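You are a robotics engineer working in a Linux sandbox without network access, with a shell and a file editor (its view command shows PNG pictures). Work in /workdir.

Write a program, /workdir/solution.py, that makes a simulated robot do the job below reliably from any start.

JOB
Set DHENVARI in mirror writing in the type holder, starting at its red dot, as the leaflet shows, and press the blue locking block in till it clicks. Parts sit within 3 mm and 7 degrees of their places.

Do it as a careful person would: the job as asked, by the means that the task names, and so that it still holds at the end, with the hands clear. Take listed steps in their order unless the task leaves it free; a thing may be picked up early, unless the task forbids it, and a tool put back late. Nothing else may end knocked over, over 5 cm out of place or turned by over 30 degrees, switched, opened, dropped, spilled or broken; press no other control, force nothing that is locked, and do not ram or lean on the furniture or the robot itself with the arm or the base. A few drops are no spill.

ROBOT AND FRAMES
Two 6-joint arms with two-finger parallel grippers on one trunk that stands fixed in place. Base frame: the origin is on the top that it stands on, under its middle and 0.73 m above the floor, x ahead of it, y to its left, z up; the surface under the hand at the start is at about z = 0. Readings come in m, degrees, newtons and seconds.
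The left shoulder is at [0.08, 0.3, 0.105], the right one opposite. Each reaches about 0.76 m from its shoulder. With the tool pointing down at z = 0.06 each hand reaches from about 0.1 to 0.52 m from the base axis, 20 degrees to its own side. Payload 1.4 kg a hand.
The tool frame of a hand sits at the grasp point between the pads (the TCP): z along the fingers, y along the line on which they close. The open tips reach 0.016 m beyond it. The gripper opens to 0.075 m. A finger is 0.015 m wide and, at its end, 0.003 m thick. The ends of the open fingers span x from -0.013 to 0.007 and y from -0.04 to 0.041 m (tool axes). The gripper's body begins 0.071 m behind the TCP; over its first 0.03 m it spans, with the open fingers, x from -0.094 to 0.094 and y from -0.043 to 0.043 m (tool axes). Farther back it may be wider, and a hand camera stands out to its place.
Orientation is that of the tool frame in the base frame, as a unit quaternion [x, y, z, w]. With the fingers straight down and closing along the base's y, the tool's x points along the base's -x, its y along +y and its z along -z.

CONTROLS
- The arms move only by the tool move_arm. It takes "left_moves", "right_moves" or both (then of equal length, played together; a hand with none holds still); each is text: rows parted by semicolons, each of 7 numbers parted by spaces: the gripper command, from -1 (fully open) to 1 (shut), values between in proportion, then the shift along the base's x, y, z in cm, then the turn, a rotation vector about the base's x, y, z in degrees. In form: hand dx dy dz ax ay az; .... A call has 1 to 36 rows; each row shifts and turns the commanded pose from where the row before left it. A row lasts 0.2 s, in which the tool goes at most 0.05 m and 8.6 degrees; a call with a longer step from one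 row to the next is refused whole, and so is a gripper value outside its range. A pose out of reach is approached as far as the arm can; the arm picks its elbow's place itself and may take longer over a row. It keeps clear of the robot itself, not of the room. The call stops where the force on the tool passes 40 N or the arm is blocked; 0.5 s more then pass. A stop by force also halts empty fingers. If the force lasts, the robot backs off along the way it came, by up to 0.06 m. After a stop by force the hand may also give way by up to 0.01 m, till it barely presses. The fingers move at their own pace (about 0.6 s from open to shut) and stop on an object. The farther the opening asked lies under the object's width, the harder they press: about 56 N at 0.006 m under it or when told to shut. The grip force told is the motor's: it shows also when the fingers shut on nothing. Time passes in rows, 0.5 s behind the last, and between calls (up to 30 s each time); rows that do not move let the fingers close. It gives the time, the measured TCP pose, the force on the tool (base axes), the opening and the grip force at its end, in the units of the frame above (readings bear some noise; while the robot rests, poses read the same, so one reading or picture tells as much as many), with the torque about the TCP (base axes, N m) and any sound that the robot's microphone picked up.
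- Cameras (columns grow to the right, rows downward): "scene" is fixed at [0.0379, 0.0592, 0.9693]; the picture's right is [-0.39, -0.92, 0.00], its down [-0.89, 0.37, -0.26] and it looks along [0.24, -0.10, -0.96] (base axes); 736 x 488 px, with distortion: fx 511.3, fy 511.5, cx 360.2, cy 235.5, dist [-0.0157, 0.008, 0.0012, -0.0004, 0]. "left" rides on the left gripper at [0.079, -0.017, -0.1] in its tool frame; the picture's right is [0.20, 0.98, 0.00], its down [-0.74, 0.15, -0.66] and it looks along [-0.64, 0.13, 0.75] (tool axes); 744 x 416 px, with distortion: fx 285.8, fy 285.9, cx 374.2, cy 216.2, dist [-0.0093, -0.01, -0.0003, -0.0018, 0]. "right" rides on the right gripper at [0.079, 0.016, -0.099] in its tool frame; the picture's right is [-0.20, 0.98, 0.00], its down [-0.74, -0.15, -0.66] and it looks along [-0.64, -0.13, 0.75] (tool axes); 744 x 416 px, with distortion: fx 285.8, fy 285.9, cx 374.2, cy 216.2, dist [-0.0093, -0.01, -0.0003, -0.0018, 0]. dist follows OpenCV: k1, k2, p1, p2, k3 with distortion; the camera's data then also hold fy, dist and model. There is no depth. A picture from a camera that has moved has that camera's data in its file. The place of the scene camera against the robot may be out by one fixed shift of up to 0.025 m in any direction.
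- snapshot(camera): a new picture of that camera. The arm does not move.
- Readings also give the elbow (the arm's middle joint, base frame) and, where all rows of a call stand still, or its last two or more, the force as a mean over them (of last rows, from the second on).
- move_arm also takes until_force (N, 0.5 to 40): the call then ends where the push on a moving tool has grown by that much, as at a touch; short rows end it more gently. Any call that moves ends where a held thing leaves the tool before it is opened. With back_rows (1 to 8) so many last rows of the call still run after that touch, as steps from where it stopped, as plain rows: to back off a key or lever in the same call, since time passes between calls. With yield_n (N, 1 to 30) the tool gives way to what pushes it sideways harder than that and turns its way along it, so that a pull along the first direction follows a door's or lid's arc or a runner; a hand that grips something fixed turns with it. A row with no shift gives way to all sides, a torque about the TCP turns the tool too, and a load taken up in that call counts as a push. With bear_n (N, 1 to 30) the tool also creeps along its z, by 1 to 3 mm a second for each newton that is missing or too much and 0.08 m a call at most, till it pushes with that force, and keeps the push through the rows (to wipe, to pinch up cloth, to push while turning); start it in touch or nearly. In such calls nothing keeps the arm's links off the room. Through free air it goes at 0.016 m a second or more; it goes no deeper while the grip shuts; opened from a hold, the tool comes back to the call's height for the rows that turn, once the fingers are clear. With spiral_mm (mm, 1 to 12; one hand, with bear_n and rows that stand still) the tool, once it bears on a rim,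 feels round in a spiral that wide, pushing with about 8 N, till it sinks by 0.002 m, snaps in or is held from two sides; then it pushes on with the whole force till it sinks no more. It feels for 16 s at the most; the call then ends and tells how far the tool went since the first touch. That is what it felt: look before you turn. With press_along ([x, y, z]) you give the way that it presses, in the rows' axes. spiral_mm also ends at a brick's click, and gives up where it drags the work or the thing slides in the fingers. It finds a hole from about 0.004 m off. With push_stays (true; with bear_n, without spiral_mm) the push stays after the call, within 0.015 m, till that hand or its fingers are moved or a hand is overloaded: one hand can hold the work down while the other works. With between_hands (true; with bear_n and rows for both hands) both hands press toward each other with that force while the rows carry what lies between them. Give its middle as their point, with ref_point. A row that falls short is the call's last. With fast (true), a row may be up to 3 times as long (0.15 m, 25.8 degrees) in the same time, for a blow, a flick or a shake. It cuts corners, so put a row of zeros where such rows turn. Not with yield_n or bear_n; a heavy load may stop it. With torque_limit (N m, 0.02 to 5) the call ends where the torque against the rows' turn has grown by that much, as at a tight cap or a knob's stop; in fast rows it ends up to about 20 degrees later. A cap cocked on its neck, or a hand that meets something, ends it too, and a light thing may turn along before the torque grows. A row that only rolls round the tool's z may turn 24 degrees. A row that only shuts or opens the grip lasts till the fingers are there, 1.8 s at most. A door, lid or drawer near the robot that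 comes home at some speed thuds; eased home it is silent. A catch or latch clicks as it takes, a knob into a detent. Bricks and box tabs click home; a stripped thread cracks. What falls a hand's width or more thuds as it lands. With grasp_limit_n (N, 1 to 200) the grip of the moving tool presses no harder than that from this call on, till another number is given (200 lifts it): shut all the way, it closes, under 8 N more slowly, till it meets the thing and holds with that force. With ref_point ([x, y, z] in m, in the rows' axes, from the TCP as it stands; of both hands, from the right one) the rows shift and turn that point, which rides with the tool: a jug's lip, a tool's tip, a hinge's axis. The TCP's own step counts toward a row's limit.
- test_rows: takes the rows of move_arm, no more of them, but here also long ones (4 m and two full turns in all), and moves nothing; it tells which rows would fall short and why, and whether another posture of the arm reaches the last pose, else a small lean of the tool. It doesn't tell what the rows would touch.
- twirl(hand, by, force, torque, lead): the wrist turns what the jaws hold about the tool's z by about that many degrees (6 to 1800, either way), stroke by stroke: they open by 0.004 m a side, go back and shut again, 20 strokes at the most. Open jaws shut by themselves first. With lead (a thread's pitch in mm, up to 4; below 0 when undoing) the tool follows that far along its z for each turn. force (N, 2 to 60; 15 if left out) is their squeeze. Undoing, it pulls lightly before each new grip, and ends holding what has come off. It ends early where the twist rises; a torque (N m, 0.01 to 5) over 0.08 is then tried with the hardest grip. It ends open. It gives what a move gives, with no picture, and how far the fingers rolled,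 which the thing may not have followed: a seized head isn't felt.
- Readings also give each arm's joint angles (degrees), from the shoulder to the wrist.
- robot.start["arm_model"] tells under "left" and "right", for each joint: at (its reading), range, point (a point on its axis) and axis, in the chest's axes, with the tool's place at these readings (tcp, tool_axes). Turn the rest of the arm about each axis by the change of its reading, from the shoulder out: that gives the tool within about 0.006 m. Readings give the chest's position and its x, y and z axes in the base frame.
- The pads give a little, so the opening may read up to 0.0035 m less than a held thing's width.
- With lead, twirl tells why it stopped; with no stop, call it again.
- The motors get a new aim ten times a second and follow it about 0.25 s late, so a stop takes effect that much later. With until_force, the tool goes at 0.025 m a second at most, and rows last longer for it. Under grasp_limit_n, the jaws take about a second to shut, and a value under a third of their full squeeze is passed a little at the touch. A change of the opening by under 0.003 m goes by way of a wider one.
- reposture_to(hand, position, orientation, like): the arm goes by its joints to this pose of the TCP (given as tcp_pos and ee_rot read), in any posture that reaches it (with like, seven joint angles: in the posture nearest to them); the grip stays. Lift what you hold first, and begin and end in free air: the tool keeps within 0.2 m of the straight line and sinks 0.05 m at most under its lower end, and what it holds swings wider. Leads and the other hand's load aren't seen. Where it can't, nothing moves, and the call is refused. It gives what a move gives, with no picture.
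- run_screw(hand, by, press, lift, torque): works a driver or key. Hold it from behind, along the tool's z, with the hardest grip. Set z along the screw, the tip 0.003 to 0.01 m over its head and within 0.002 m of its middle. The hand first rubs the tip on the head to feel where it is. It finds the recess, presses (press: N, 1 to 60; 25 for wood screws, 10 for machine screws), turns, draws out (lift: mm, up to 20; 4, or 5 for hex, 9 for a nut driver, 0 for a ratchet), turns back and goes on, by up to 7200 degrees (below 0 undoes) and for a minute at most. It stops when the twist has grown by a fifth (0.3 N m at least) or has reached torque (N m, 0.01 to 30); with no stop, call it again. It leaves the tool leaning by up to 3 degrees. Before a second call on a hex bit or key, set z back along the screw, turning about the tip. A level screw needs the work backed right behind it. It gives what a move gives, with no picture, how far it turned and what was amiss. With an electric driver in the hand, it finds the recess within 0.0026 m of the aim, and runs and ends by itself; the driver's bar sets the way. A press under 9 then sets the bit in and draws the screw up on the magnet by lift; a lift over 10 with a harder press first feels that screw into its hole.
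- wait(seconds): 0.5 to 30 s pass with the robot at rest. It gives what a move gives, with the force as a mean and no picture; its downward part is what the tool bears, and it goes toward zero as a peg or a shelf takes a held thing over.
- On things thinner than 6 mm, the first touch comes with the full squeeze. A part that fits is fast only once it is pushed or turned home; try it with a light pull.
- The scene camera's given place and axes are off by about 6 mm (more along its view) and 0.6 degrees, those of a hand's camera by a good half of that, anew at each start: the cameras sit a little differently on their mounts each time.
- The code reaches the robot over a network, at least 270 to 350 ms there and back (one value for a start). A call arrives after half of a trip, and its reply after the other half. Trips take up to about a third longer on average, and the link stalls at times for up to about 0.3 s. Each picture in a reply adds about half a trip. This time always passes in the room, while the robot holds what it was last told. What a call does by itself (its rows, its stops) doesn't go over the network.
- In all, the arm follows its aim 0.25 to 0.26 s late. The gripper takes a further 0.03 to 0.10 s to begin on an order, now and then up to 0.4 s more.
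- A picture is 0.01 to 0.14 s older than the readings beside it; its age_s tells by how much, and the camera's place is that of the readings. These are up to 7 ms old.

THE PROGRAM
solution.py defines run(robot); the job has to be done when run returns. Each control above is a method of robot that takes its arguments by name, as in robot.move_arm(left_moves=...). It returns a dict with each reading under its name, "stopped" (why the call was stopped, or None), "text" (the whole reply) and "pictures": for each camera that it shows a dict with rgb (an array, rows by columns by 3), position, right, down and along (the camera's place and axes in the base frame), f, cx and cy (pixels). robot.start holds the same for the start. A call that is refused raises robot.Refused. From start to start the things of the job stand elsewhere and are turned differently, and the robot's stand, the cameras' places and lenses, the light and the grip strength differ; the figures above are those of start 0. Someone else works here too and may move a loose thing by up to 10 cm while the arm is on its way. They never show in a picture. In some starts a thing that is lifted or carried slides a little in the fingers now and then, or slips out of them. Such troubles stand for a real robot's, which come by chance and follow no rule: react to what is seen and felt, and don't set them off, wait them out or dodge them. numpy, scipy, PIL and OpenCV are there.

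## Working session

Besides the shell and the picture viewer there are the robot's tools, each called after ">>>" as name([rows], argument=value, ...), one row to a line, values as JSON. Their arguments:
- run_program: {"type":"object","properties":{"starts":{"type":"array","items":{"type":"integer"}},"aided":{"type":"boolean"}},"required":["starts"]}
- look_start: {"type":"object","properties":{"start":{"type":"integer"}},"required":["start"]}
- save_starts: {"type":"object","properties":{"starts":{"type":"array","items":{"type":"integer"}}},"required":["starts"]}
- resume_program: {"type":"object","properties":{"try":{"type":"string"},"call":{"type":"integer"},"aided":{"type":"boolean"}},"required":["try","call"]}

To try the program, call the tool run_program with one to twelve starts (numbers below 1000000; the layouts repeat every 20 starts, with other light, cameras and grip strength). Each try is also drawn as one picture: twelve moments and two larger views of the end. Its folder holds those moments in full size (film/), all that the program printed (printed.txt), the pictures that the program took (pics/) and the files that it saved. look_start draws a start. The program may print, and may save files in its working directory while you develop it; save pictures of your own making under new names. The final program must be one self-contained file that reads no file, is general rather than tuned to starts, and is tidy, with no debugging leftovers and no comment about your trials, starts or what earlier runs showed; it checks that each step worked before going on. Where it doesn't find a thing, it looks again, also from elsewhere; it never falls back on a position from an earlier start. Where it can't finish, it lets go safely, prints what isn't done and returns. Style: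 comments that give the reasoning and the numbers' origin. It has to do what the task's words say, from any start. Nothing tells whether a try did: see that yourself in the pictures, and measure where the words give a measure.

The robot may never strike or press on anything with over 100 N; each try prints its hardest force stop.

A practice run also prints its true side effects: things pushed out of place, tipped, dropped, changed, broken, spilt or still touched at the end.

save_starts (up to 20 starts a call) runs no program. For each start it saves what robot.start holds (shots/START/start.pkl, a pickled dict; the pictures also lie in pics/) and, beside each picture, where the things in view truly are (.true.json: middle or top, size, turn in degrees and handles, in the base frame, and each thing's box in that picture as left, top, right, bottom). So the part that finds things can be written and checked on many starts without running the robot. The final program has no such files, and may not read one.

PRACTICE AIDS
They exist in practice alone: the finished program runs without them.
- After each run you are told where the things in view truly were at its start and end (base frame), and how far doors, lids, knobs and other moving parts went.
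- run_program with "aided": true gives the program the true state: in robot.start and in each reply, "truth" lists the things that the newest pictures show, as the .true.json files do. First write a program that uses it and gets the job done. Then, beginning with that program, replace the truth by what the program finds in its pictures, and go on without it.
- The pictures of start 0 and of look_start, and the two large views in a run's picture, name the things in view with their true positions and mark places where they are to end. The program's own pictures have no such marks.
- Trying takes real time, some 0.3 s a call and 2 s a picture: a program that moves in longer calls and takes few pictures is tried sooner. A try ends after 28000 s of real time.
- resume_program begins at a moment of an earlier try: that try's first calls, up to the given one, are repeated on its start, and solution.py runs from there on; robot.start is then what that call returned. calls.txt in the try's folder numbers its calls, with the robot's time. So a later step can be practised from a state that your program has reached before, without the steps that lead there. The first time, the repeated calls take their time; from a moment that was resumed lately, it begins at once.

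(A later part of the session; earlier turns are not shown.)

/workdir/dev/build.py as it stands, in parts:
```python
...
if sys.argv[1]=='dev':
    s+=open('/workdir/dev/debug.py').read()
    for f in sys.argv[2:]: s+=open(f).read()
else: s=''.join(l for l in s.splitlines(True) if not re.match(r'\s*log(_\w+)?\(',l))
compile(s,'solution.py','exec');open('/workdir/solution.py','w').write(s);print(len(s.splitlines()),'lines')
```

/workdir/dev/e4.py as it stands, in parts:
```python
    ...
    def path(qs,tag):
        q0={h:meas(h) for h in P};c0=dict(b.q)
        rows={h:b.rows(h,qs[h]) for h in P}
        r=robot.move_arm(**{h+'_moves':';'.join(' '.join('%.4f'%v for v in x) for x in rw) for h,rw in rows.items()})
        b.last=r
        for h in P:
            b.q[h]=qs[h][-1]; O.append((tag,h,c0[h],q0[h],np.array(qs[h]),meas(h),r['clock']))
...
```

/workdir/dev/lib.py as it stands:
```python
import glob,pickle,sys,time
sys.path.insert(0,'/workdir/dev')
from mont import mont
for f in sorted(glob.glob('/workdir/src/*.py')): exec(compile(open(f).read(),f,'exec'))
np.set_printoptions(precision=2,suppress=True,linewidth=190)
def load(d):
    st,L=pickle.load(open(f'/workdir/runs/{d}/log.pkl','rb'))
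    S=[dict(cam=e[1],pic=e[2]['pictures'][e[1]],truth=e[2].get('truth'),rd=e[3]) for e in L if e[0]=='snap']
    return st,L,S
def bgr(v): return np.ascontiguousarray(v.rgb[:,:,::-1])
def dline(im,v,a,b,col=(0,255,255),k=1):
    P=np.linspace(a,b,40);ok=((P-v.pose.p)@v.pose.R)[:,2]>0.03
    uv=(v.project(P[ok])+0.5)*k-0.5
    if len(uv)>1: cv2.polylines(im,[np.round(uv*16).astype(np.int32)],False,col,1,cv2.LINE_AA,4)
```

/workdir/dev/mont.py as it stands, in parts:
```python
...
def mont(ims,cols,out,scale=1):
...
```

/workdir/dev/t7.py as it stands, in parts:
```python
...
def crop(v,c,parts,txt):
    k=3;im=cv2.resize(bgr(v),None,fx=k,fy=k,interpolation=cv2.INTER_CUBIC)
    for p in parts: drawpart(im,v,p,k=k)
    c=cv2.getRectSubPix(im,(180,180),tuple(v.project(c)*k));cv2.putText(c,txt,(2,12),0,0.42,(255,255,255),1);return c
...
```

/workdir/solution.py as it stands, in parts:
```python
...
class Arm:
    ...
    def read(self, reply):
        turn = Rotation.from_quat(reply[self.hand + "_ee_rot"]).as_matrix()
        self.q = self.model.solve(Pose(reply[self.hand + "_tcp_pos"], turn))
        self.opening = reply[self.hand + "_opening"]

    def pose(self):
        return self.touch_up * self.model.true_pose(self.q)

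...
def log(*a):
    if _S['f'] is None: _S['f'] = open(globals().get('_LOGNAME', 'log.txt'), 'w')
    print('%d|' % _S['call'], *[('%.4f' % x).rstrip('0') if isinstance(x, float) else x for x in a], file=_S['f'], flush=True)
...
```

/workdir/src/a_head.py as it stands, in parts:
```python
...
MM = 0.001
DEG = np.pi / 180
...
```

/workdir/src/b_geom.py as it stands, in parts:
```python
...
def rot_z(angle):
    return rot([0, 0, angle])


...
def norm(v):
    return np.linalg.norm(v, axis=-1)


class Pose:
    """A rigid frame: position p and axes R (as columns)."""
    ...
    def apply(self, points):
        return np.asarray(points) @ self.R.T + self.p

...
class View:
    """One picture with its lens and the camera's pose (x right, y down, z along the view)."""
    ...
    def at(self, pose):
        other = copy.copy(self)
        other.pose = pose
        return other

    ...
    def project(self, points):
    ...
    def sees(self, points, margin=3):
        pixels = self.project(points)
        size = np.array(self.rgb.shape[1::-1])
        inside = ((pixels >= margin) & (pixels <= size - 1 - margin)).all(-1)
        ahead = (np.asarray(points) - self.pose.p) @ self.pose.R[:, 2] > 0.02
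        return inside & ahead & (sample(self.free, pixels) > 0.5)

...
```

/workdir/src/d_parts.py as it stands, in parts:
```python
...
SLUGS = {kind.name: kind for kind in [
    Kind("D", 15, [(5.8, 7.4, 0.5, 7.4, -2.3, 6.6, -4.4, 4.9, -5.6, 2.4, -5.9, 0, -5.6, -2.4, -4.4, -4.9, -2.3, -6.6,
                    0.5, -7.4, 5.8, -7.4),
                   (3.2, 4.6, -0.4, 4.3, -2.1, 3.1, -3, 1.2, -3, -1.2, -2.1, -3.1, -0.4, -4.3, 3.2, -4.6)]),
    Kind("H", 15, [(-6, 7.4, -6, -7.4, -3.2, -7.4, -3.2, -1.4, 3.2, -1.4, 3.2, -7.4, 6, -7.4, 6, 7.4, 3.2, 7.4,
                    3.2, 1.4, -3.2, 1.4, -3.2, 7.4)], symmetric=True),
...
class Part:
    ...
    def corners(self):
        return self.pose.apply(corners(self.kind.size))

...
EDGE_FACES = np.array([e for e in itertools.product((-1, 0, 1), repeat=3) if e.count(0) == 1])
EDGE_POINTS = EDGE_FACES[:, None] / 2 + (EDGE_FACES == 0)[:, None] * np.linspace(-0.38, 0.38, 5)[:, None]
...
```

```bash
cd /workdir; ls runs; ls runs/007_start11 runs/007_start11/pics | head -120; cat runs/007_start11/log.txt | cut -c1-260 | sed -n 30,200p; cat dev/mont.py
```

```text
002_start0
003_start0
003_start11
003_start18
004_start0
004_start11
005_start11
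006_start11
006_start4
007_start11
007_start13
007_start5
runs/007_start11:
calls.txt
film
film.png
log.txt
pics
printed.txt
rec.pkl
solution.py

runs/007_start11/pics:
000_left.json
000_left.png
000_right.json
000_right.png
000_scene.json
000_scene.png
002_right.json
002_right.png
006_right.json
006_right.png
008_right.json
008_right.png
011_right.json
011_right.png
013_right.json
013_right.png
016_right.json
016_right.png
020_left.json
020_left.png
023_left.json
023_left.png
025_left.json
025_left.png
028_left.json
028_left.png
030_left.json
030_left.png
033_left.json
033_left.png
035_left.json
035_left.png
038_left.json
038_left.png
042_right.json
042_right.png
044_right.json
044_right.png
047_right.json
047_right.png
050_right.json
050_right.png
054_left.json
054_left.png
058_right.json
058_right.png
062_right.json
062_right.png
065_right.json
065_right.png
067_right.json
067_right.png
071_right.json
071_right.png
074_right.json
074_right.png
079_right.json
079_right.png
085_right.json
085_right.png
089_left.json
089_left.png
093_left.json
093_left.png
095_left.json
095_left.png
099_left.json
099_left.png
102_left.json
102_left.png
105_right.json
105_right.png
108_right.json
108_right.png
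110_right.json
110_right.png
112_right.json
112_right.png
115_right.json
115_right.png
117_right.json
117_right.png
121_left.json
121_left.png
123_left.json
123_left.png
126_left.json
126_left.png
129_left.json
129_left.png
132_left.json
132_left.png
135_left.json
135_left.png
19| EXTRA {"left joints allow a turn about the tool's z of": [80.0, -160.0]}
19| play left 8 t 36.5 tcp [-11.1  94.   93.5] off [ 2.8 -1.  -3.3 -0.1  0.3  0.8] F [2.1, -4.0, 0.9] op 0.0751  
20| locate left 0.79 [ 0.7  0.2 -1.6 -0.4  0.3  0.2]
21| EXTRA {"left joints allow a turn about the tool's z of": [80.0, -160.0]}
21| play left 5 t 39.3 tcp [13.9 -9.5 80.3] off [-2.3  2.1 -1.9  1.   0.1  0. ] F [-4.0, 2.3, -1.6] op 0.0751  
22| locate left 0.75 [-0.7 -1.1 -0.1  0.   0.1 -0.6]
23| EXTRA {"left joints allow a turn about the tool's z of": [40.0, -200.0]}
23| play left 7 t 42.3 tcp [  2.4 -21.6  97.7] off [ 0.7  1.5  1.7 -0.9  0.1  0.9] F [-0.2, 2.4, 0.0] op 0.0751  
24| locate left 0.8 [-1.4  0.  -0.   0.2 -0.3  0.2]
24| errors left [-0.1  0.2 -0.1  0.8  0.1 -0.2  0.   0.   0.   0.3  0.2  0.   3.3 -0.8 -2.1  0.1 -0.4 -0.3 -3.5  1.6  2.4  0.  -0.1  0.1]
25| EXTRA {"left joints allow a turn about the tool's z of": [70.0, -170.0]}
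25| play left 4 t 46.5 tcp [-20.1  -3.2 104.4] off [-0.1 -3.2 -5.6  0.1  0.4 -0.4] F [3.4, -4.4, 1.1] op 0.0751  
26| locate left 0.78 [ 0.2 -0.7 -0.3  0.2  0.2 -0.1]
26| seen V(-79.0 -156.2 24.0|-152 up|0.91 0.59) S(-14.6 -149.7 24.0|83 up|0.91 0.66)
26| true D(-67 -21 24|-5 t0) E(-83 153 24|-174 t0) I(-114 91 12|-95 t0)
27| EXTRA {"left joints allow a turn about the tool's z of": [50.0, -200.0]}
27| play left 10 t 51.2 tcp [-20.1 179.3 110. ] off [-0.1 -0.7 -0.   0.3  0.5  0.2] F [2.2, -2.5, 1.0] op 0.0751  
28| locate left 0.79 [ 0.3 -0.6  0.8 -0.1  0.1 -0.2]
28| seen 
28| true H(138 288 24|2 t0) E(-83 153 24|-174 t0) A(13 308 24|-152 t0)
29| EXTRA {"left joints allow a turn about the tool's z of": [10.0, -240.0]}
29| play left 9 t 55.2 tcp [-17.1 360.9 111.3] off [ 2.9  0.9  1.3  0.3 -0.2 -0.1] F [2.8, -0.3, 1.6] op 0.0751  
30| locate left 0.71 [ 0.6 -1.6 -0.7 -0.3 -0.3 -0.2]
30| seen A(13.2 308.0 24.0|-152 up|0.95 0.48) H(138.1 288.0 24.0|4 up|0.94 0.66)
30| true A(13 308 24|-152 t0)
31| EXTRA {"left joints allow a turn about the tool's z of": [120.0, -120.0]}
31| play left 14 t 60.2 tcp [-31.6 464.2 111.2] off [-2.2 -1.9  0.4  0.1  0.2 -0.7] F [-4.2, -4.1, -2.9] op 0.0751  
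32| EXTRA {"right joints allow a turn about the tool's z of": [70.0, -180.0]}
32| play right 8 t 62.8 tcp [ -18.6 -302.7  110.4] off [ 1.4 -2.7  0.4  0.  -0.   0.2] F [4.7, -1.8, 1.8] op 0.0752  
33| locate right 0.83 [-1.3 -0.4  0.7 -0.   0.1 -0. ]
33| seen O(65.3 -194.4 24.0|-89 up|0.98 0.58) N(96.9 -258.5 24.0|159 up|0.97 0.65)
33| true N(97 -259 24|160 t0) V(-79 -156 24|-150 t0) b(-60 -255 23|-66 t0) O(65 -195 24|-90 t0) S(-15 -150 24|-96 t0)
34| EXTRA {"right joints allow a turn about the tool's z of": [40.0, -200.0]}
34| play right 6 t 66.6 tcp [ -23.3 -183.   109.8] off [-3.3 -3.1 -0.2 -0.   0.3 -0.2] F [-0.8, -2.6, 0.3] op 0.0752  
35| locate right 0.81 [-0.  -1.   0.1  0.   0.   0.1]
35| seen V(-79.1 -156.6 24.0|-150 up|0.99 0.63) S(-14.9 -150.5 24.0|84 up|0.98 0.59) R(139.5 -166.9 24.0|160 up|0.94 0.54)
35| true D(-67 -21 24|-5 t0) V(-79 -156 24|-150 t0) b(-60 -255 23|-66 t0) S(-15 -150 24|-96 t0) O(65 -195 24|-90 t0)
36| EXTRA {"right joints allow a turn about the tool's z of": [10.0, -220.0]}
36| play right 9 t 71.1 tcp [-19.2  -1.8 111.7] off [ 0.9 -1.8  1.7  0.6 -0.3 -0.1] F [-3.7, -6.1, -2.5] op 0.0752  
37| locate right 0.81 [ 1.9  0.2  0.5 -0.   0.1  0.1]
37| seen D(-66.7 -21.3 24.0|-4 up|0.98 0.63)
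37| true D(-67 -21 24|-5 t0) E(-83 153 24|-174 t0) I(-114 91 12|-95 t0)
38| EXTRA {"right joints allow a turn about the tool's z of": [160.0, -90.0]}
38| play right 15 t 77.1 tcp [ -19.7 -239.1  109.8] off [ 0.3  0.9 -0.2 -0.3  0.3 -0. ] F [3.3, 1.2, 1.9] op 0.0752  
39| locate right 0.81 [-0.9  1.   0.3 -0.   0.1  0.2]
39| seen V(-79.1 -156.6 24.0|-150 up|0.82 0.62) O(65.3 -194.4 24.0|-89 up|0.84 0.62) block(-59.7 -254.7 22.5|115 up|0.00 0.74)
39| true N(97 -259 24|160 t0) V(-79 -156 24|-150 t0) b(-60 -255 23|-66 t0) S(-15 -150 24|-96 t0) O(65 -195 24|-90 t0)
40| EXTRA {"right joints allow a turn about the tool's z of": [120.0, -120.0]}
40| play right 9 t 82.1 tcp [ -37.9 -472.5  109.9] off [-1.1  1.1 -0.8 -0.5  0.   0.6] F [0.5, 1.2, -0.9] op 0.0752  
41| EXTRA {"left joints allow a turn about the tool's z of": [100.0, -150.0]}
41| play left 9 t 84.9 tcp [-18.8 180.8 109. ] off [ 1.2  0.8 -1.1 -0.2  0.2  0.8] F [1.5, 0.2, 0.0] op 0.0751  
42| locate left 0.75 [-0.7  0.1 -0.4 -0.1 -0.2  0.1]
42| seen A(13.3 307.8 24.0|-151 up|0.98 0.54) E(-82.9 153.0 24.0|-175 up|0.99 0.60) I(-113.9 90.8 12.0|-96 up|0.97 0.48) H(137.8 287.8 24.0|2 up|0.94 0.66)
42| true E(-83 153 24|-174 t0) A(13 308 24|-152 t0) I(-114 91 12|-95 t0)
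42| PLAN D right (1, -1, 0.0) None
43| EXTRA {"left joints allow a turn about the tool's z of": [120.0, -120.0]}
43| play left 9 t 90.7 tcp [-29.2 465.4 111.8] off [ 0.4 -0.4  1.   0.5 -0.1 -1. ] F [-0.1, -0.8, -1.0] op 0.0751  
44| EXTRA {"right joints allow a turn about the tool's z of": [240.0, 0.0]}
44| play right 17 t 95.1 tcp [-63.1 -20.9  85. ] off [ 2.2  0.4  3.   0.5  0.1 -0.9] F [1.1, -0.6, 1.7] op 0.0439  
45| locate right 0.7 [-0.6 -0.8  0.4 -0.2 -0.3 -0.1]
45| seen V(-79.1 -156.6 24.0|-150 up|0.97 0.54) D(-67.0 -21.5 24.0|-3 up|0.98 0.60) I(-114.1 90.3 12.0|-96 up|0.98 0.55) E(-83.0 151.9 24.0|-173 up|0.96 0.57)
45| true D(-67 -21 24|-5 t0) V(-79 -156 24|-150 t0) R(140 -167 24|161 t0) I(-114 91 12|-95 t0) S(-15 -150 24|-96 t0) O(65 -195 24|-90 t0)
46| EXTRA {"right joints allow a turn about the tool's z of": [240.0, 0.0]}
46| play right 11 t 99.4 tcp [-65.5 -21.6  60.3] off [ 0.1 -0.1 -0.7 -0.2  0.1 -0.2] F [-0.5, -0.8, 0.3] op 0.0343  
47| EXTRA {"right joints allow a turn about the tool's z of": [240.0, 0.0]}
47| play right 12 t 102.7 tcp [-65.4 -20.9  41.8] off [ 0.1  0.7  0.8  0.2 -0.  -0.1] F [-0.5, -0.1, 0.4] op 0.0343  
48| locate right 0.85 [-1.4  0.2 -0.2 -0.1 -0.4  0.1]
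48| seen V(-79.1 -155.9 24.0|-150 up|0.97 0.49) D(-67.0 -21.3 24.0|-6 up|0.93 0.55) I(-113.9 90.0 12.0|-96 up|0.97 0.50) E(-83.0 151.4 24.0|-172 up|0.96 0.56)
48| true D(-67 -21 24|-5 t0) E(-83 153 24|-174 t0) N(97 -259 24|160 t0) V(-79 -156 24|-150 t0) R(140 -167 24|161 t0) I(-114 91 12|-95 t0) b(-60 -255 23|-66 t0) S(-15 -150 24|-96 t0) O(65 -195 24|-90 t0)
48| grasp miss [-0.1 -2.6  0.1 -0.2  0.2 -3.3]
49| EXTRA {"right joints allow a turn about the tool's z of": [240.0, 0.0]}
49| play right 9 t 106.6 tcp [-67.2 -22.7  39.6] off [-0.5  0.9 -1.  -0.1  0.   0.2] F [-0.5, -0.7, 0.3] op 0.0343  
50| locate right 0.84 [-1.7  0.4 -0.2 -0.1 -0.4  0.2]
50| seen V(-79.1 -155.9 24.0|-150 up|0.97 0.51) D(-67.0 -21.3 24.0|-6 up|0.93 0.55) I(-113.8 90.0 12.0|-96 up|0.97 0.51) E(-83.0 151.4 24.0|-172 up|0.95 0.55)
50| true D(-67 -21 24|-5 t0) E(-83 153 24|-174 t0) N(97 -259 24|160 t0) V(-79 -156 24|-150 t0) R(140 -167 24|161 t0) I(-114 91 12|-95 t0) b(-60 -255 23|-66 t0) S(-15 -150 24|-96 t0) O(65 -195 24|-90 t0)
50| grasp miss [ 1.  -0.4  1.6  0.   0.1 -3.5]
51| EXTRA {"right joints allow a turn about the tool's z of": [240.0, 0.0]}
51| play right 9 t 110.4 tcp [-66.9 -23.9  40.1] off [-1.   0.1 -2.1 -0.3  0.1  0. ] F [-1.0, 1.0, -1.0] op 0.0343  
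52| locate right 0.83 [-2.1  0.8 -0.4 -0.1 -0.4  0.2]
52| seen V(-79.0 -155.8 24.0|-151 up|0.97 0.49) D(-67.0 -21.4 24.0|-6 up|0.94 0.53) I(-113.8 90.0 12.0|-97 up|0.97 0.51) E(-83.0 151.4 24.0|-172 up|0.95 0.55)
52| true D(-67 -21 24|-5 t0) E(-83 153 24|-174 t0) N(97 -259 24|160 t0) V(-79 -156 24|-150 t0) R(140 -167 24|161 t0) I(-114 91 12|-95 t0) b(-60 -255 23|-66 t0) S(-15 -150 24|-96 t0) O(65 -195 24|-90 t0)
52| grasp miss [ 1.   0.4  1.2  0.1  0.1 -3.5]
53| EXTRA {"right joints allow a turn about the tool's z of": [240.0, 0.0]}
53| play right 1 t 112.7 tcp [-67.3 -23.4  40. ] off [-0.9  0.3 -2.  -0.2  0.1  0.1] F [-0.5, 0.5, -0.3] op 0.0191  
53| gripped D 0.02 0.0191
54| EXTRA {"right joints allow a turn about the tool's z of": [160.0, -70.0]}
54| play right 16 t 116.9 tcp [ -0.6 -50.   96.2] off [-1.4  0.8  1.5  0.3 -0.8  0.9] F [-7.3, -6.1, -4.0] op 0.0191  
55| locate right 0.8 [-0.3  1.   0.   0.1 -0.1  0.2]
55| held D 0.76 0.74 [-2.5 -0.2  4.   0.  -2.1  0. ] now [-2.3 -0.2 19.8]
55| seen I(-114.4 91.7 12.0|83 up|0.92 0.59)
55| true D(-0 -48 80|-90 t5) N(97 -259 24|160 t0) V(-79 -156 24|-150 t0) R(140 -167 24|161 t0) b(-60 -255 23|-66 t0) S(-15 -150 24|-96 t0) O(65 -195 24|-90 t0)
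56| EXTRA {"right joints allow a turn about the tool's z of": [160.0, -70.0]}
56| play right 12 t 121.3 tcp [  1.8 -52.2  72.3] off [ 0.7  0.3 -0.4  0.1 -0.1  0.1] F [-0.2, -0.5, 0.3] op 0.0191  
56|     over D [-1.3  6.4 16.6] [0.1 5.9 0.1]
57| locate right 0.78 [-0.1  0.6 -0.3  0.  -0.1  0.1]
57| held D 0.78 0.75 [ 0.  0. -0. -0. -0. -0.] now [-2.3 -0.2 19.8]
57| seen I(-114.1 91.3 12.0|84 up|0.93 0.58)
57| true D(-0 -52 55|-90 t6) N(97 -259 24|160 t0) V(-79 -156 24|-150 t0) R(140 -167 24|161 t0) b(-60 -255 23|-66 t0) S(-15 -150 24|-96 t0) O(65 -195 24|-90 t0)
57|     over seen D [-0.6  6.8 16. ] [-0.   5.9  0. ]
58| EXTRA {"right joints allow a turn about the tool's z of": [160.0, -80.0]}
58| play right 5 t 124.4 tcp [  2.6 -50.8  63.3] off [ 1.5  1.7  5.5  0.4 -0.4  0. ] F [0.2, 0.3, 0.9] op 0.0191  
58|     landed D [-0.4  7.9  7.5] [0.4 5.6 0. ]
59| EXTRA {"right joints allow a turn about the tool's z of": [160.0, -70.0]}
59| play right 6 t 126.5 tcp [  4.1 -52.5  56.4] off [-9.  -0.   2.6 -0.3  1.  -0.1] F [-3.6, -3.8, -1.5] op 0.0191  
59|     to wall D [0.4 5.8 0.7] [-0.3  7.  -0.1]
60| EXTRA {"right joints allow a turn about the tool's z of": [160.0, -80.0]}
60| play right 6 t 128.6 tcp [ -0.2 -51.7  52.8] off [ 0.   0.8  4.9  0.3  0.2 -0.2] F [3.7, 4.2, 4.0] op 0.0191  
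60|     down D [-0.1  7.  -3.1] [ 0.3  0.2 -0.2]
61| locate right 0.78 [-0.8 -1.  -0.4 -0.  -0.  -0.1]
61| held D 0.81 0.70 [ 0.3  0.  -0.  -0.   1.8 -0. ] now [-2.  -0.2 19.8]
61| seen I(-114.0 90.2 12.0|84 up|0.92 0.55)
61| true D(-0 -53 36|-91 t2) N(97 -259 24|160 t0) V(-79 -156 24|-150 t0) R(140 -167 24|161 t0) b(-60 -255 23|-66 t0) S(-15 -150 24|-96 t0) O(65 -195 24|-90 t0)
61|     down seen D [-0.   5.3 -3.4] [-1.5  0.4 -0.3]
62| EXTRA {"right joints allow a turn about the tool's z of": [160.0, -80.0]}
62| play right 9 t 132.7 tcp [ -0.3 -60.   53.5] off [-0.1  9.1 -2.4  1.3 -0.4  0.2] F [1.9, 5.5, 0.8] op 0.0191  
62|     slid D [ 0.1 -2.2 -2.4] [-1.7 -0.4  0.2]
63| EXTRA {"right joints allow a turn about the tool's z of": [160.0, -80.0]}
63| play right 10 t 135.7 tcp [ -0.5 -59.   53.2] off [-0.3  0.3 -2.7 -0.   0.   0.3] F [0.3, 1.2, -1.5] op 0.0191  
63|     eased D [-0.3 -0.7 -2.7] [-1.   0.   0.3]
64| EXTRA {"right joints allow a turn about the tool's z of": [160.0, -80.0]}
64| play right 1 t 137.1 tcp [ -1.4 -60.1  53.6] off [-1.2 -0.9 -2.2 -0.5  0.3  0.2] F [-1.0, -1.1, -1.9] op 0.0317  
65| EXTRA {"right joints allow a turn about the tool's z of": [160.0, -80.0]}
65| play right 4 t 138.8 tcp [ -1.8 -61.   75.5] off [-1.6 -1.7 -6.6 -0.6  0.5  0.2] F [0.1, 1.4, -2.3] op 0.0317  
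66| locate right 0.8 [-0.9  0.7 -0.4 -0.  -0.1  0.2]
66| seen D(-0.2 -57.6 36.0|-90 up|0.97 0.47)
66| true D(-0 -57 36|-90 t0) N(97 -259 24|160 t0) V(-79 -156 24|-150 t0) R(140 -167 24|161 t0) b(-60 -255 23|-66 t0) S(-15 -150 24|-96 t0) O(65 -195 24|-90 t0)
66| set D [-0.2 -0.6  0.   0.   0.   0. ]
66| PLAN H left (1, 1, -0.24434609527920614) None
67| EXTRA {"right joints allow a turn about the tool's z of": [120.0, -120.0]}
67| play right 13 t 145.6 tcp [ -34.  -475.1  110.3] off [ 2.5 -1.8 -1.4 -0.5  0.3  0.8] F [4.3, -2.1, -1.2] op 0.0317  
68| EXTRA {"left joints allow a turn about the tool's z of": [120.0, -120.0]}
68| play left 8 t 148.1 tcp [127.1 288.6  82. ] off [-6.6  0.9 -0.3 -0.3  0.4 -0.2] F [-0.2, 1.8, -0.2] op 0.0443  
69| locate left 0.74 [-1.1  0.2  1.7 -0.2  0.2 -0.1]
69| seen H(137.7 287.0 24.0|3 up|0.93 0.64)
69| true H(138 288 24|2 t0) E(-83 153 24|-174 t0) A(13 308 24|-152 t0)
70| EXTRA {"left joints allow a turn about the tool's z of": [120.0, -120.0]}
70| play left 11 t 152.1 tcp [133.6 286.9  59.7] off [ 0.1  0.1 -1.6 -0.1  0.1 -0. ] F [-1.4, 0.6, -1.3] op 0.034  
71| EXTRA {"left joints allow a turn about the tool's z of": [120.0, -120.0]}
71| play left 12 t 155.5 tcp [133.3 287.6  42.6] off [-0.2  0.7  1.3  0.1 -0.  -0. ] F [0.2, 0.1, 0.5] op 0.034  
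72| locate left 0.81 [-2.3 -1.5  0.9 -0.2  0.  -0.1]
72| seen 
72| true H(138 288 24|2 t0) E(-83 153 24|-174 t0) A(13 308 24|-152 t0) I(-114 91 12|-95 t0)
72| SETBACK H it is not between the fingers
72| PLAN H left (1, 1, -0.24434609527920614) None
73| EXTRA {"left joints allow a turn about the tool's z of": [120.0, -120.0]}
73| play left 6 t 161.2 tcp [131.2 287.2  78. ] off [-2.3  0.4 -4.3  0.1  0.5  0. ] F [-0.1, -0.4, -1.2] op 0.0437  
74| locate left 0.73 [-0.7 -1.3  1.  -0.2  0.2 -0.3]
74| seen H(137.7 286.9 24.0|2 up|0.97 0.62)
74| true H(138 288 24|2 t0) E(-83 153 24|-174 t0) A(13 308 24|-152 t0)
75| EXTRA {"left joints allow a turn about the tool's z of": [120.0, -120.0]}
75| play left 11 t 165.3 tcp [132.6 286.8  61.8] off [-0.9  0.1  0.5  0.   0.1  0.1] F [-3.6, 0.5, 0.0] op 0.0342  
76| EXTRA {"left joints allow a turn about the tool's z of": [120.0, -120.0]}
76| play left 12 t 168.6 tcp [133.8 287.6  42.4] off [ 0.3  0.8  1.1 -0.1 -0.3 -0. ] F [-0.3, -0.5, 1.2] op 0.0342  
77| locate left 0.8 [-2.  -1.6  1.  -0.1 -0.1 -0.2]
77| seen I(132.4 286.5 24.0|2 up|0.85 0.53)
77| true H(138 288 24|2 t0) E(-83 153 24|-174 t0) A(13 308 24|-152 t0) I(-114 91 12|-95 t0)
77| SETBACK H it is not between the fingers
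78| EXTRA {"left joints allow a turn about the tool's z of": [220.0, -30.0]}
78| play left 19 t 176. tcp [-72.  301.4 111. ] off [ 3.   1.4  1.   0.6 -0.3 -0.9] F [1.6, -0.7, 1.0] op 0.0748  
79| locate left 0.86 [-0.1  0.2  0.   0.   0.2 -0.1]
79| seen A(12.7 307.6 24.0|-151 up|0.99 0.55)
79| true H(138 288 24|2 t0) E(-83 153 24|-174 t0) A(13 308 24|-152 t0) I(-114 91 12|-95 t0)
80| EXTRA {"left joints allow a turn about the tool's z of": [120.0, -120.0]}
80| play left 13 t 180.5 tcp [-32.3 463.4 112.7] off [-2.7 -2.3  0.7  0.3  0.2  0.2] F [-3.0, -2.1, -0.7] op 0.0748  
81| EXTRA {"right joints allow a turn about the tool's z of": [240.0, -10.0]}
81| play right 14 t 184.4 tcp [ -19.4 -360.9  111.2] off [ 0.6 -1.   1.2 -0.1 -0.2 -0.5] F [-1.5, -2.1, -0.9] op 0.0748  
82| locate right 0.84 [-0.3 -0.4  0.3  0.   0.2 -0.1]
82| seen block(-59.7 -254.7 22.5|115 up|0.00 0.79)
82| true b(-60 -255 23|-66 t0)
83| EXTRA {"right joints allow a turn about the tool's z of": [220.0, -30.0]}
83| play right 4 t 187.3 tcp [ -23.4 -301.   110.2] off [-3.4 -1.1  0.2 -0.   0.3 -0.2] F [-0.4, -1.6, -0.1] op 0.0748  
import cv2,numpy as np,sys
def mont(ims,cols,out,scale=1):
    ims=[cv2.resize(i,None,fx=scale,fy=scale,interpolation=cv2.INTER_AREA if scale<1 else cv2.INTER_CUBIC) for i in ims]
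    h=max(i.shape[0] for i in ims);w=max(i.shape[1] for i in ims)
    rows=(len(ims)+cols-1)//cols
    M=np.zeros((rows*h,cols*w,3),np.uint8)
    for k,i in enumerate(ims):
        if i.ndim==2: i=cv2.cvtColor(i,cv2.COLOR_GRAY2BGR)
        M[k//cols*h:k//cols*h+i.shape[0],k%cols*w:k%cols*w+i.shape[1]]=i
    cv2.imwrite(out,M)
if __name__=='__main__':
    ims=[]
    for f in sys.argv[3:]:
        i=cv2.imread(f); cv2.putText(i,f.split('/')[-1][:-4],(4,18),0,0.6,(0,255,255),2); ims.append(i)
    mont(ims,int(sys.argv[1]),'v/a.png',float(sys.argv[2]))
```

```bash
cd /workdir; cat > dev/crop.py <<'E'
import cv2,sys,numpy as np
sys.path.insert(0,'/workdir/dev')
from mont import mont
# crop.py cols scale x0 y0 x1 y1 files
c,s=int(sys.argv[1]),float(sys.argv[2]);x0,y0,x1,y1=map(int,sys.argv[3:7])
ims=[]
for f in sys.argv[7:]:
    i=cv2.resize(cv2.imread(f)[y0:y1,x0:x1],None,fx=s,fy=s,interpolation=cv2.INTER_CUBIC);cv2.putText(i,f.split('/')[-3][-7:]+' '+f.split('/')[-1][:-4],(4,18),0,0.6,(0,255,255),2);ims.append(i)
mont(ims,c,'v/a.png',1)
E
P=runs/007_start11/pics; python dev/crop.py 3 3 280 130 470 310 $P/067_right.png $P/071_right.png $P/074_right.png $P/079_right.png $P/093_left.png $P/095_left.png
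```

```text
(no output)
```

View /workdir/v/a.png

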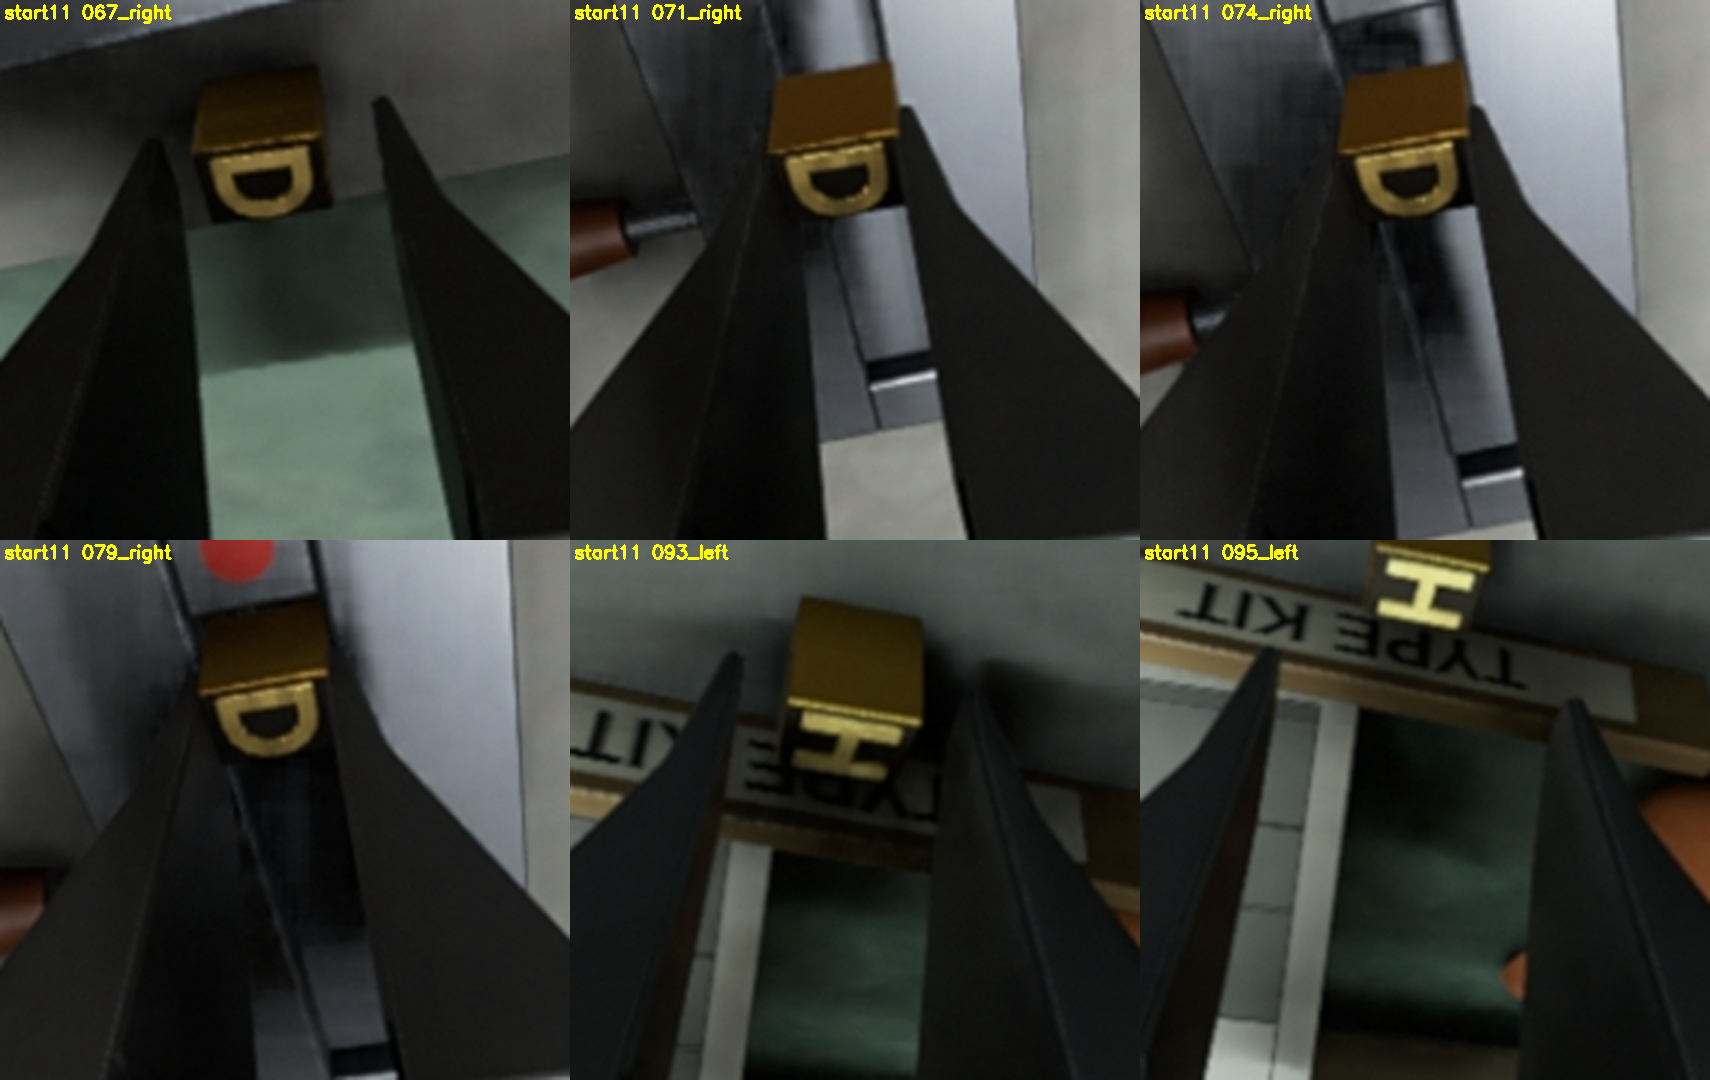

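```bash
cd /workdir; cat > dev/replay.py <<'E'
"""replay(run, hook): runs that run's own (or the current) code on its recorded replies."""
import pickle,glob,cv2,numpy as np,os
def replay(run,code=None,patch=None,upto=10**9):
    d=f'/workdir/runs/{run}'
    start,rec=pickle.load(open(d+'/rec.pkl','rb'))
    files=sorted(f for f in glob.glob(d+'/pics/*.png') if not os.path.basename(f).startswith('000'))
    class End(BaseException): pass
    class R:
        class Refused(Exception): pass
        def __init__(s): s.start=start;s.i=0;s.k=0;s.file=None
        def __getattr__(s,name):
            def f(**kw):
                if s.i>=min(len(rec),upto) or rec[s.i][0]!=name: raise End()
                r=dict(rec[s.i][2]);s.i+=1
                if r.get('pictures'):
                    r['pictures']={k:dict(v) for k,v in r['pictures'].items()}
                    for k,v in r['pictures'].items():
                        s.file=files[s.k];v['rgb']=cv2.imread(s.file)[:,:,::-1].copy();s.k+=1
                s.last=r
                return r
            return f
    G={'_LOGNAME':'/tmp/replay.txt','__name__':'x'}
    exec(compile(code or open(d+'/solution.py').read(),'sol','exec'),G)
    r=R();G['_R']=r
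    if patch: patch(G)
    try: G['run'](r)
    except End: pass
    return G
E
cat > dev/t12.py <<'E'
import sys,pickle;sys.path.insert(0,'/workdir/dev')
from replay import *
out=[]
for run in ['007_start11','007_start13','007_start5']:
    def patch(G):
        old=G['Bench'].locate
        def loc(self,arm,view,cov,hanging_free=True):
            m=old(self,arm,view,cov,hanging_free)
            t=G['_R'].last.get('truth');org=G['_S']['org']
            tp=arm.pose()
            out.append(dict(run=run,file=G['_R'].file,call=G['_R'].i,pic=G['_R'].last['pictures'][arm.hand],p=view.pose.p.copy(),R=view.pose.R.copy(),free=view.free>0.5,truth=t,org=org,tool=(tp.p,tp.R),held=arm.held and (arm.held.kind.name,arm.held.pose.p,arm.held.pose.R),opening=arm.opening,matched=m))
            return m
        G['Bench'].locate=loc
    replay(run,patch=patch)
pickle.dump(out,open('/workdir/dev/looks7.pkl','wb'));print(len(out))
print(out[20]['truth'])
E
export OMP_NUM_THREADS=1 OPENBLAS_NUM_THREADS=1; time python dev/t12.py; sed -n 1,40p dev/t7.py
```

```text
H: it is not between the fingers
H: it is not between the fingers
H: it is not between the fingers
H: it is not between the fingers
not set: H
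H: it is not between the fingers
H: it is not between the fingers
H: it is not between the fingers
H: it is not between the fingers
H: it is not between the fingers
H: it is not between the fingers
not set: H
V: it is not between the fingers
V: it is not between the fingers
V: it is not between the fingers
V: it is not between the fingers
V: it is not between the fingers
R: it is not between the fingers
R: it is not between the fingers
R: it is not between the fingers
R: it is not between the fingers
R: it is not between the fingers
R: it is not between the fingers
not set: R
160
[{'name': 'letter d slug', 'centre': [0.236, -0.016, 0.024], 'size': [0.015, 0.02, 0.024], 'yaw': -5.0, 'tilt': 0, 'foot_top_z': [0.012, 0.036]}, {'name': 'letter h slug', 'centre': [0.441, 0.293, 0.024], 'size': [0.015, 0.02, 0.024], 'yaw': 2.0, 'tilt': 0, 'foot_top_z': [0.012, 0.036]}, {'name': 'letter e slug', 'centre': [0.22, 0.158, 0.024], 'size': [0.013, 0.02, 0.024], 'yaw': -174.0, 'tilt': 0, 'foot_top_z': [0.012, 0.036]}, {'name': 'letter n slug', 'centre': [0.4, -0.254, 0.024], 'size': [0.015, 0.02, 0.024], 'yaw': 160.0, 'tilt': 0, 'foot_top_z': [0.012, 0.036]}, {'name': 'letter v slug', 'centre': [0.224, -0.151, 0.024], 'size': [0.014, 0.02, 0.024], 'yaw': -150.0, 'tilt': 0, 'foot_top_z': [0.012, 0.036]}, {'name': 'letter a slug', 'centre': [0.316, 0.313, 0.024], 'size': [0.016, 0.02, 0.024], 'yaw': -152.0, 'tilt': 0, 'foot_top_z': [0.012, 0.036]}, {'name': 'letter r slug', 'centre': [0.443, -0.162, 0.024], 'size': [0.014, 0.02, 0.024], 'yaw': 161.0, 'tilt': 0, 'foot_top_z': [0.012, 0.036]}, {'name': 'letter i slug', 'centre': [0.189, 0.096, 0.012], 'size': [0.008, 0.02, 0.024], 'yaw': -95.0, 'tilt': 0, 'foot_top_z': [0.0, 0.024]}, {'name': 'locking block', 'centre': [0.243, -0.25, 0.023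], 'size': [0.018, 0.02, 0.021], 'yaw': -66.0, 'tilt': 0, 'foot_top_z': [0.012, 0.033]}, {'name': 'type holder', 'centre': [0.348, 0.005, 0.023], 'size': [0.173, 0.17, 0.022], 'yaw': -90.0, 'tilt': 0, 'foot_top_z': [0.012, 0.034]}, {'name': 'type kit board', 'centre': [0.343, 0.005, 0.018], 'size': [0.72, 0.26, 0.036], 'yaw': -90.0, 'tilt': 0, 'foot_top_z': [0.0, 0.036]}, {'name': 'letter s slug', 'centre': [0.288, -0.145, 0.024], 'size': [0.013, 0.02, 0.024], 'yaw': -96.0, 'tilt': 0, 'foot_top_z': [0.012, 0.036]}, {'name': 'letter o slug', 'centre': [0.368, -0.19, 0.024], 'size': [0.016, 0.02, 0.024], 'yaw': -90.0, 'tilt': 0, 'foot_top_z': [0.012, 0.036]}, {'name': 'orange polishing cloth', 'centre': [0.566, 0.451, 0.021], 'corners': [[0.534, 0.587, 0.008], [0.515, 0.371, 0.015], [0.658, 0.38, 0.002], [0.642, 0.499, 0.019]], 'top_z': 0.06}, {'name': 'leaflet', 'centre': [0.614, 0.09, 0.133], 'size': [0.42, 0.193, 0.265], 'yaw': -85.0, 'tilt': 0, 'foot_top_z': [0.0, 0.265]}]
from lib import *
ALL=pickle.load(open('dev/all.pkl','rb'))
def nm(t): return 'block' if 'block' in t['name'] else t['name'][7].upper()
def drawpart(im,v,part,col=(0,255,255),k=1):
    for e,f in zip(EDGE_POINTS,EDGE_FACES):
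        d=(f==0)*0.5;a,b=part.pose.apply(np.array([f/2-d,f/2+d])*part.kind.size);dline(im,v,a,b,col,k)
def crop(v,c,parts,txt):
    k=3;im=cv2.resize(bgr(v),None,fx=k,fy=k,interpolation=cv2.INTER_CUBIC)
    for p in parts: drawpart(im,v,p,k=k)
    c=cv2.getRectSubPix(im,(180,180),tuple(v.project(c)*k));cv2.putText(c,txt,(2,12),0,0.42,(255,255,255),1);return c
if __name__=='__main__':
  bad=[];E=[];t0=time.time();n=0;B=[]
  for d,h,m,S in ALL:
    for s in S:
        v=s['v'];F=PartFinder(v);P=F.find_all();n+=1
        T=[t for t in s['truth'] if 'slug' in t['name'] or 'block' in t['name']];hit=set()
        for p in P:
            sc=F.scores(p)
            t=min(T,key=lambda t:norm(np.array(t['centre'])-s['org']-p.pose.p)) if T else None
            e=(p.pose.p+s['org']-t['centre'])*1e3 if t else np.ones(3)*99
            if t and norm(e)<5 and (nm(t)==p.kind.name or p.kind.name=='?' and t['tilt']):
                hit.add(t['name']);per=180 if p.kind.symmetric else 360
                ye=(np.degrees(np.arctan2(p.pose.R[1,0],p.pose.R[0,0]))-t['yaw']+per/2)%per-per/2
                if t['tilt']: print('lying',p.kind.name,e,p.pose.R[:,2],np.array(sc),'%.2f'%p.distance,t['yaw'])
                elif p.kind is BLOCK: B.append(np.r_[e,ye,p.pose.R[2,2],sc[1],p.distance])
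                else: E.append(np.r_[e,ye,sc,p.distance])
            else: bad.append(crop(v,p.pose.p,[p],'FP %s %s %.2f %.2f d%.2f'%(p.kind.name,nm(t) if t and norm(e)<20 else '-',*sc,p.distance)))
        for t in T:
            c=np.array(t['centre'])-s['org']
            if t['name'] not in hit and v.sees(c+corners(np.ones(3)*.02),3).all() and norm(c-v.pose.p)<0.27: bad.append(crop(v,c,[],'miss %s d%.2f'%(nm(t),norm(c-v.pose.p))))
  print('t/pic',(time.time()-t0)/n,len(E),len(bad));E=np.array(E)
  print(np.percentile(E,[0,5,50,95,100],axis=0));print(np.array(B))
  mont(bad[:40],8,'v/a.png')
real	2m12.030s
user	2m10.282s
sys	0m1.917s
```

```bash
cd /workdir; cat > dev/t13.py <<'E'
from lib import *
L=pickle.load(open('dev/looks7.pkl','rb'))
def nm(t): return 'block' if 'block' in t['name'] else t['name'][7].upper()
def mkview(l):
    v=View(l['pic']);v.pose=Pose(l['p'],l['R']);v.free=l['free'].astype(np.float32);return v
def drawpart(im,v,kind,pose,col=(0,255,255),k=1):
    for e,f in zip(EDGE_POINTS,EDGE_FACES):
        d=(f==0)*0.5;a,b=pose.apply(np.array([f/2-d,f/2+d])*kind.size);dline(im,v,a,b,col,k)
def zoom(v,c,draw,txt,k=8,n=80):
    uv=v.project(c);x0,y0=int(uv[0]-n/2),int(uv[1]-n/2)
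    x0=np.clip(x0,0,744-n);y0=np.clip(y0,0,416-n)
    w=v.at(v.pose);w.middle=v.middle-(x0,y0);w.rgb=v.rgb[y0:y0+n,x0:x0+n]
    im=cv2.resize(bgr(w),None,fx=k,fy=k,interpolation=cv2.INTER_CUBIC)
    im=(255*(im/255.)**0.65).astype(np.uint8)
    draw(im,w,k);cv2.putText(im,txt,(2,14),0,0.5,(255,255,255),1);return im
if __name__=='__main__':
  ims=[];seen=set()
  for l in L:
    v=mkview(l)
    for t in l['truth'] or []:
        if 'slug' in t['name'] and t['tilt']==0:
            c=np.array(t['centre'])-l['org']
            if norm(c-v.pose.p)<0.145 and v.sees(c+(0,0,.01)) and (l['run'],nm(t)) not in seen:
                seen.add((l['run'],nm(t)))
                K=SLUGS[nm(t)];P=Pose(c,rot_z(t['yaw']*DEG))
                def draw(im,w,k):
                    for q in P.apply(corners(K.size)): cv2.circle(im,tuple(np.round((w.project(q)+.5)*k-.5).astype(int)),2,(255,0,255),-1)
                    for cn in cv2.findContours((K.ink>0.5).astype(np.uint8),cv2.RETR_LIST,cv2.CHAIN_APPROX_NONE)[0]:
                        q=np.c_[(cn[::6,0]-140)*0.1*MM,np.full(len(cn[::6]),12*MM)]
                        for u in w.project(P.apply(q)): cv2.circle(im,tuple(np.round((u+.5)*k-.5).astype(int)),1,(255,0,0),-1)
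                ims.append(zoom(v,c,draw,'%s %d d%.3f'%(l['run'][4:],l['call'],norm(c-v.pose.p)),6))
  mont(ims[:12],4,'v/a.png')
E
python dev/t13.py
```

```text
(no output)
```

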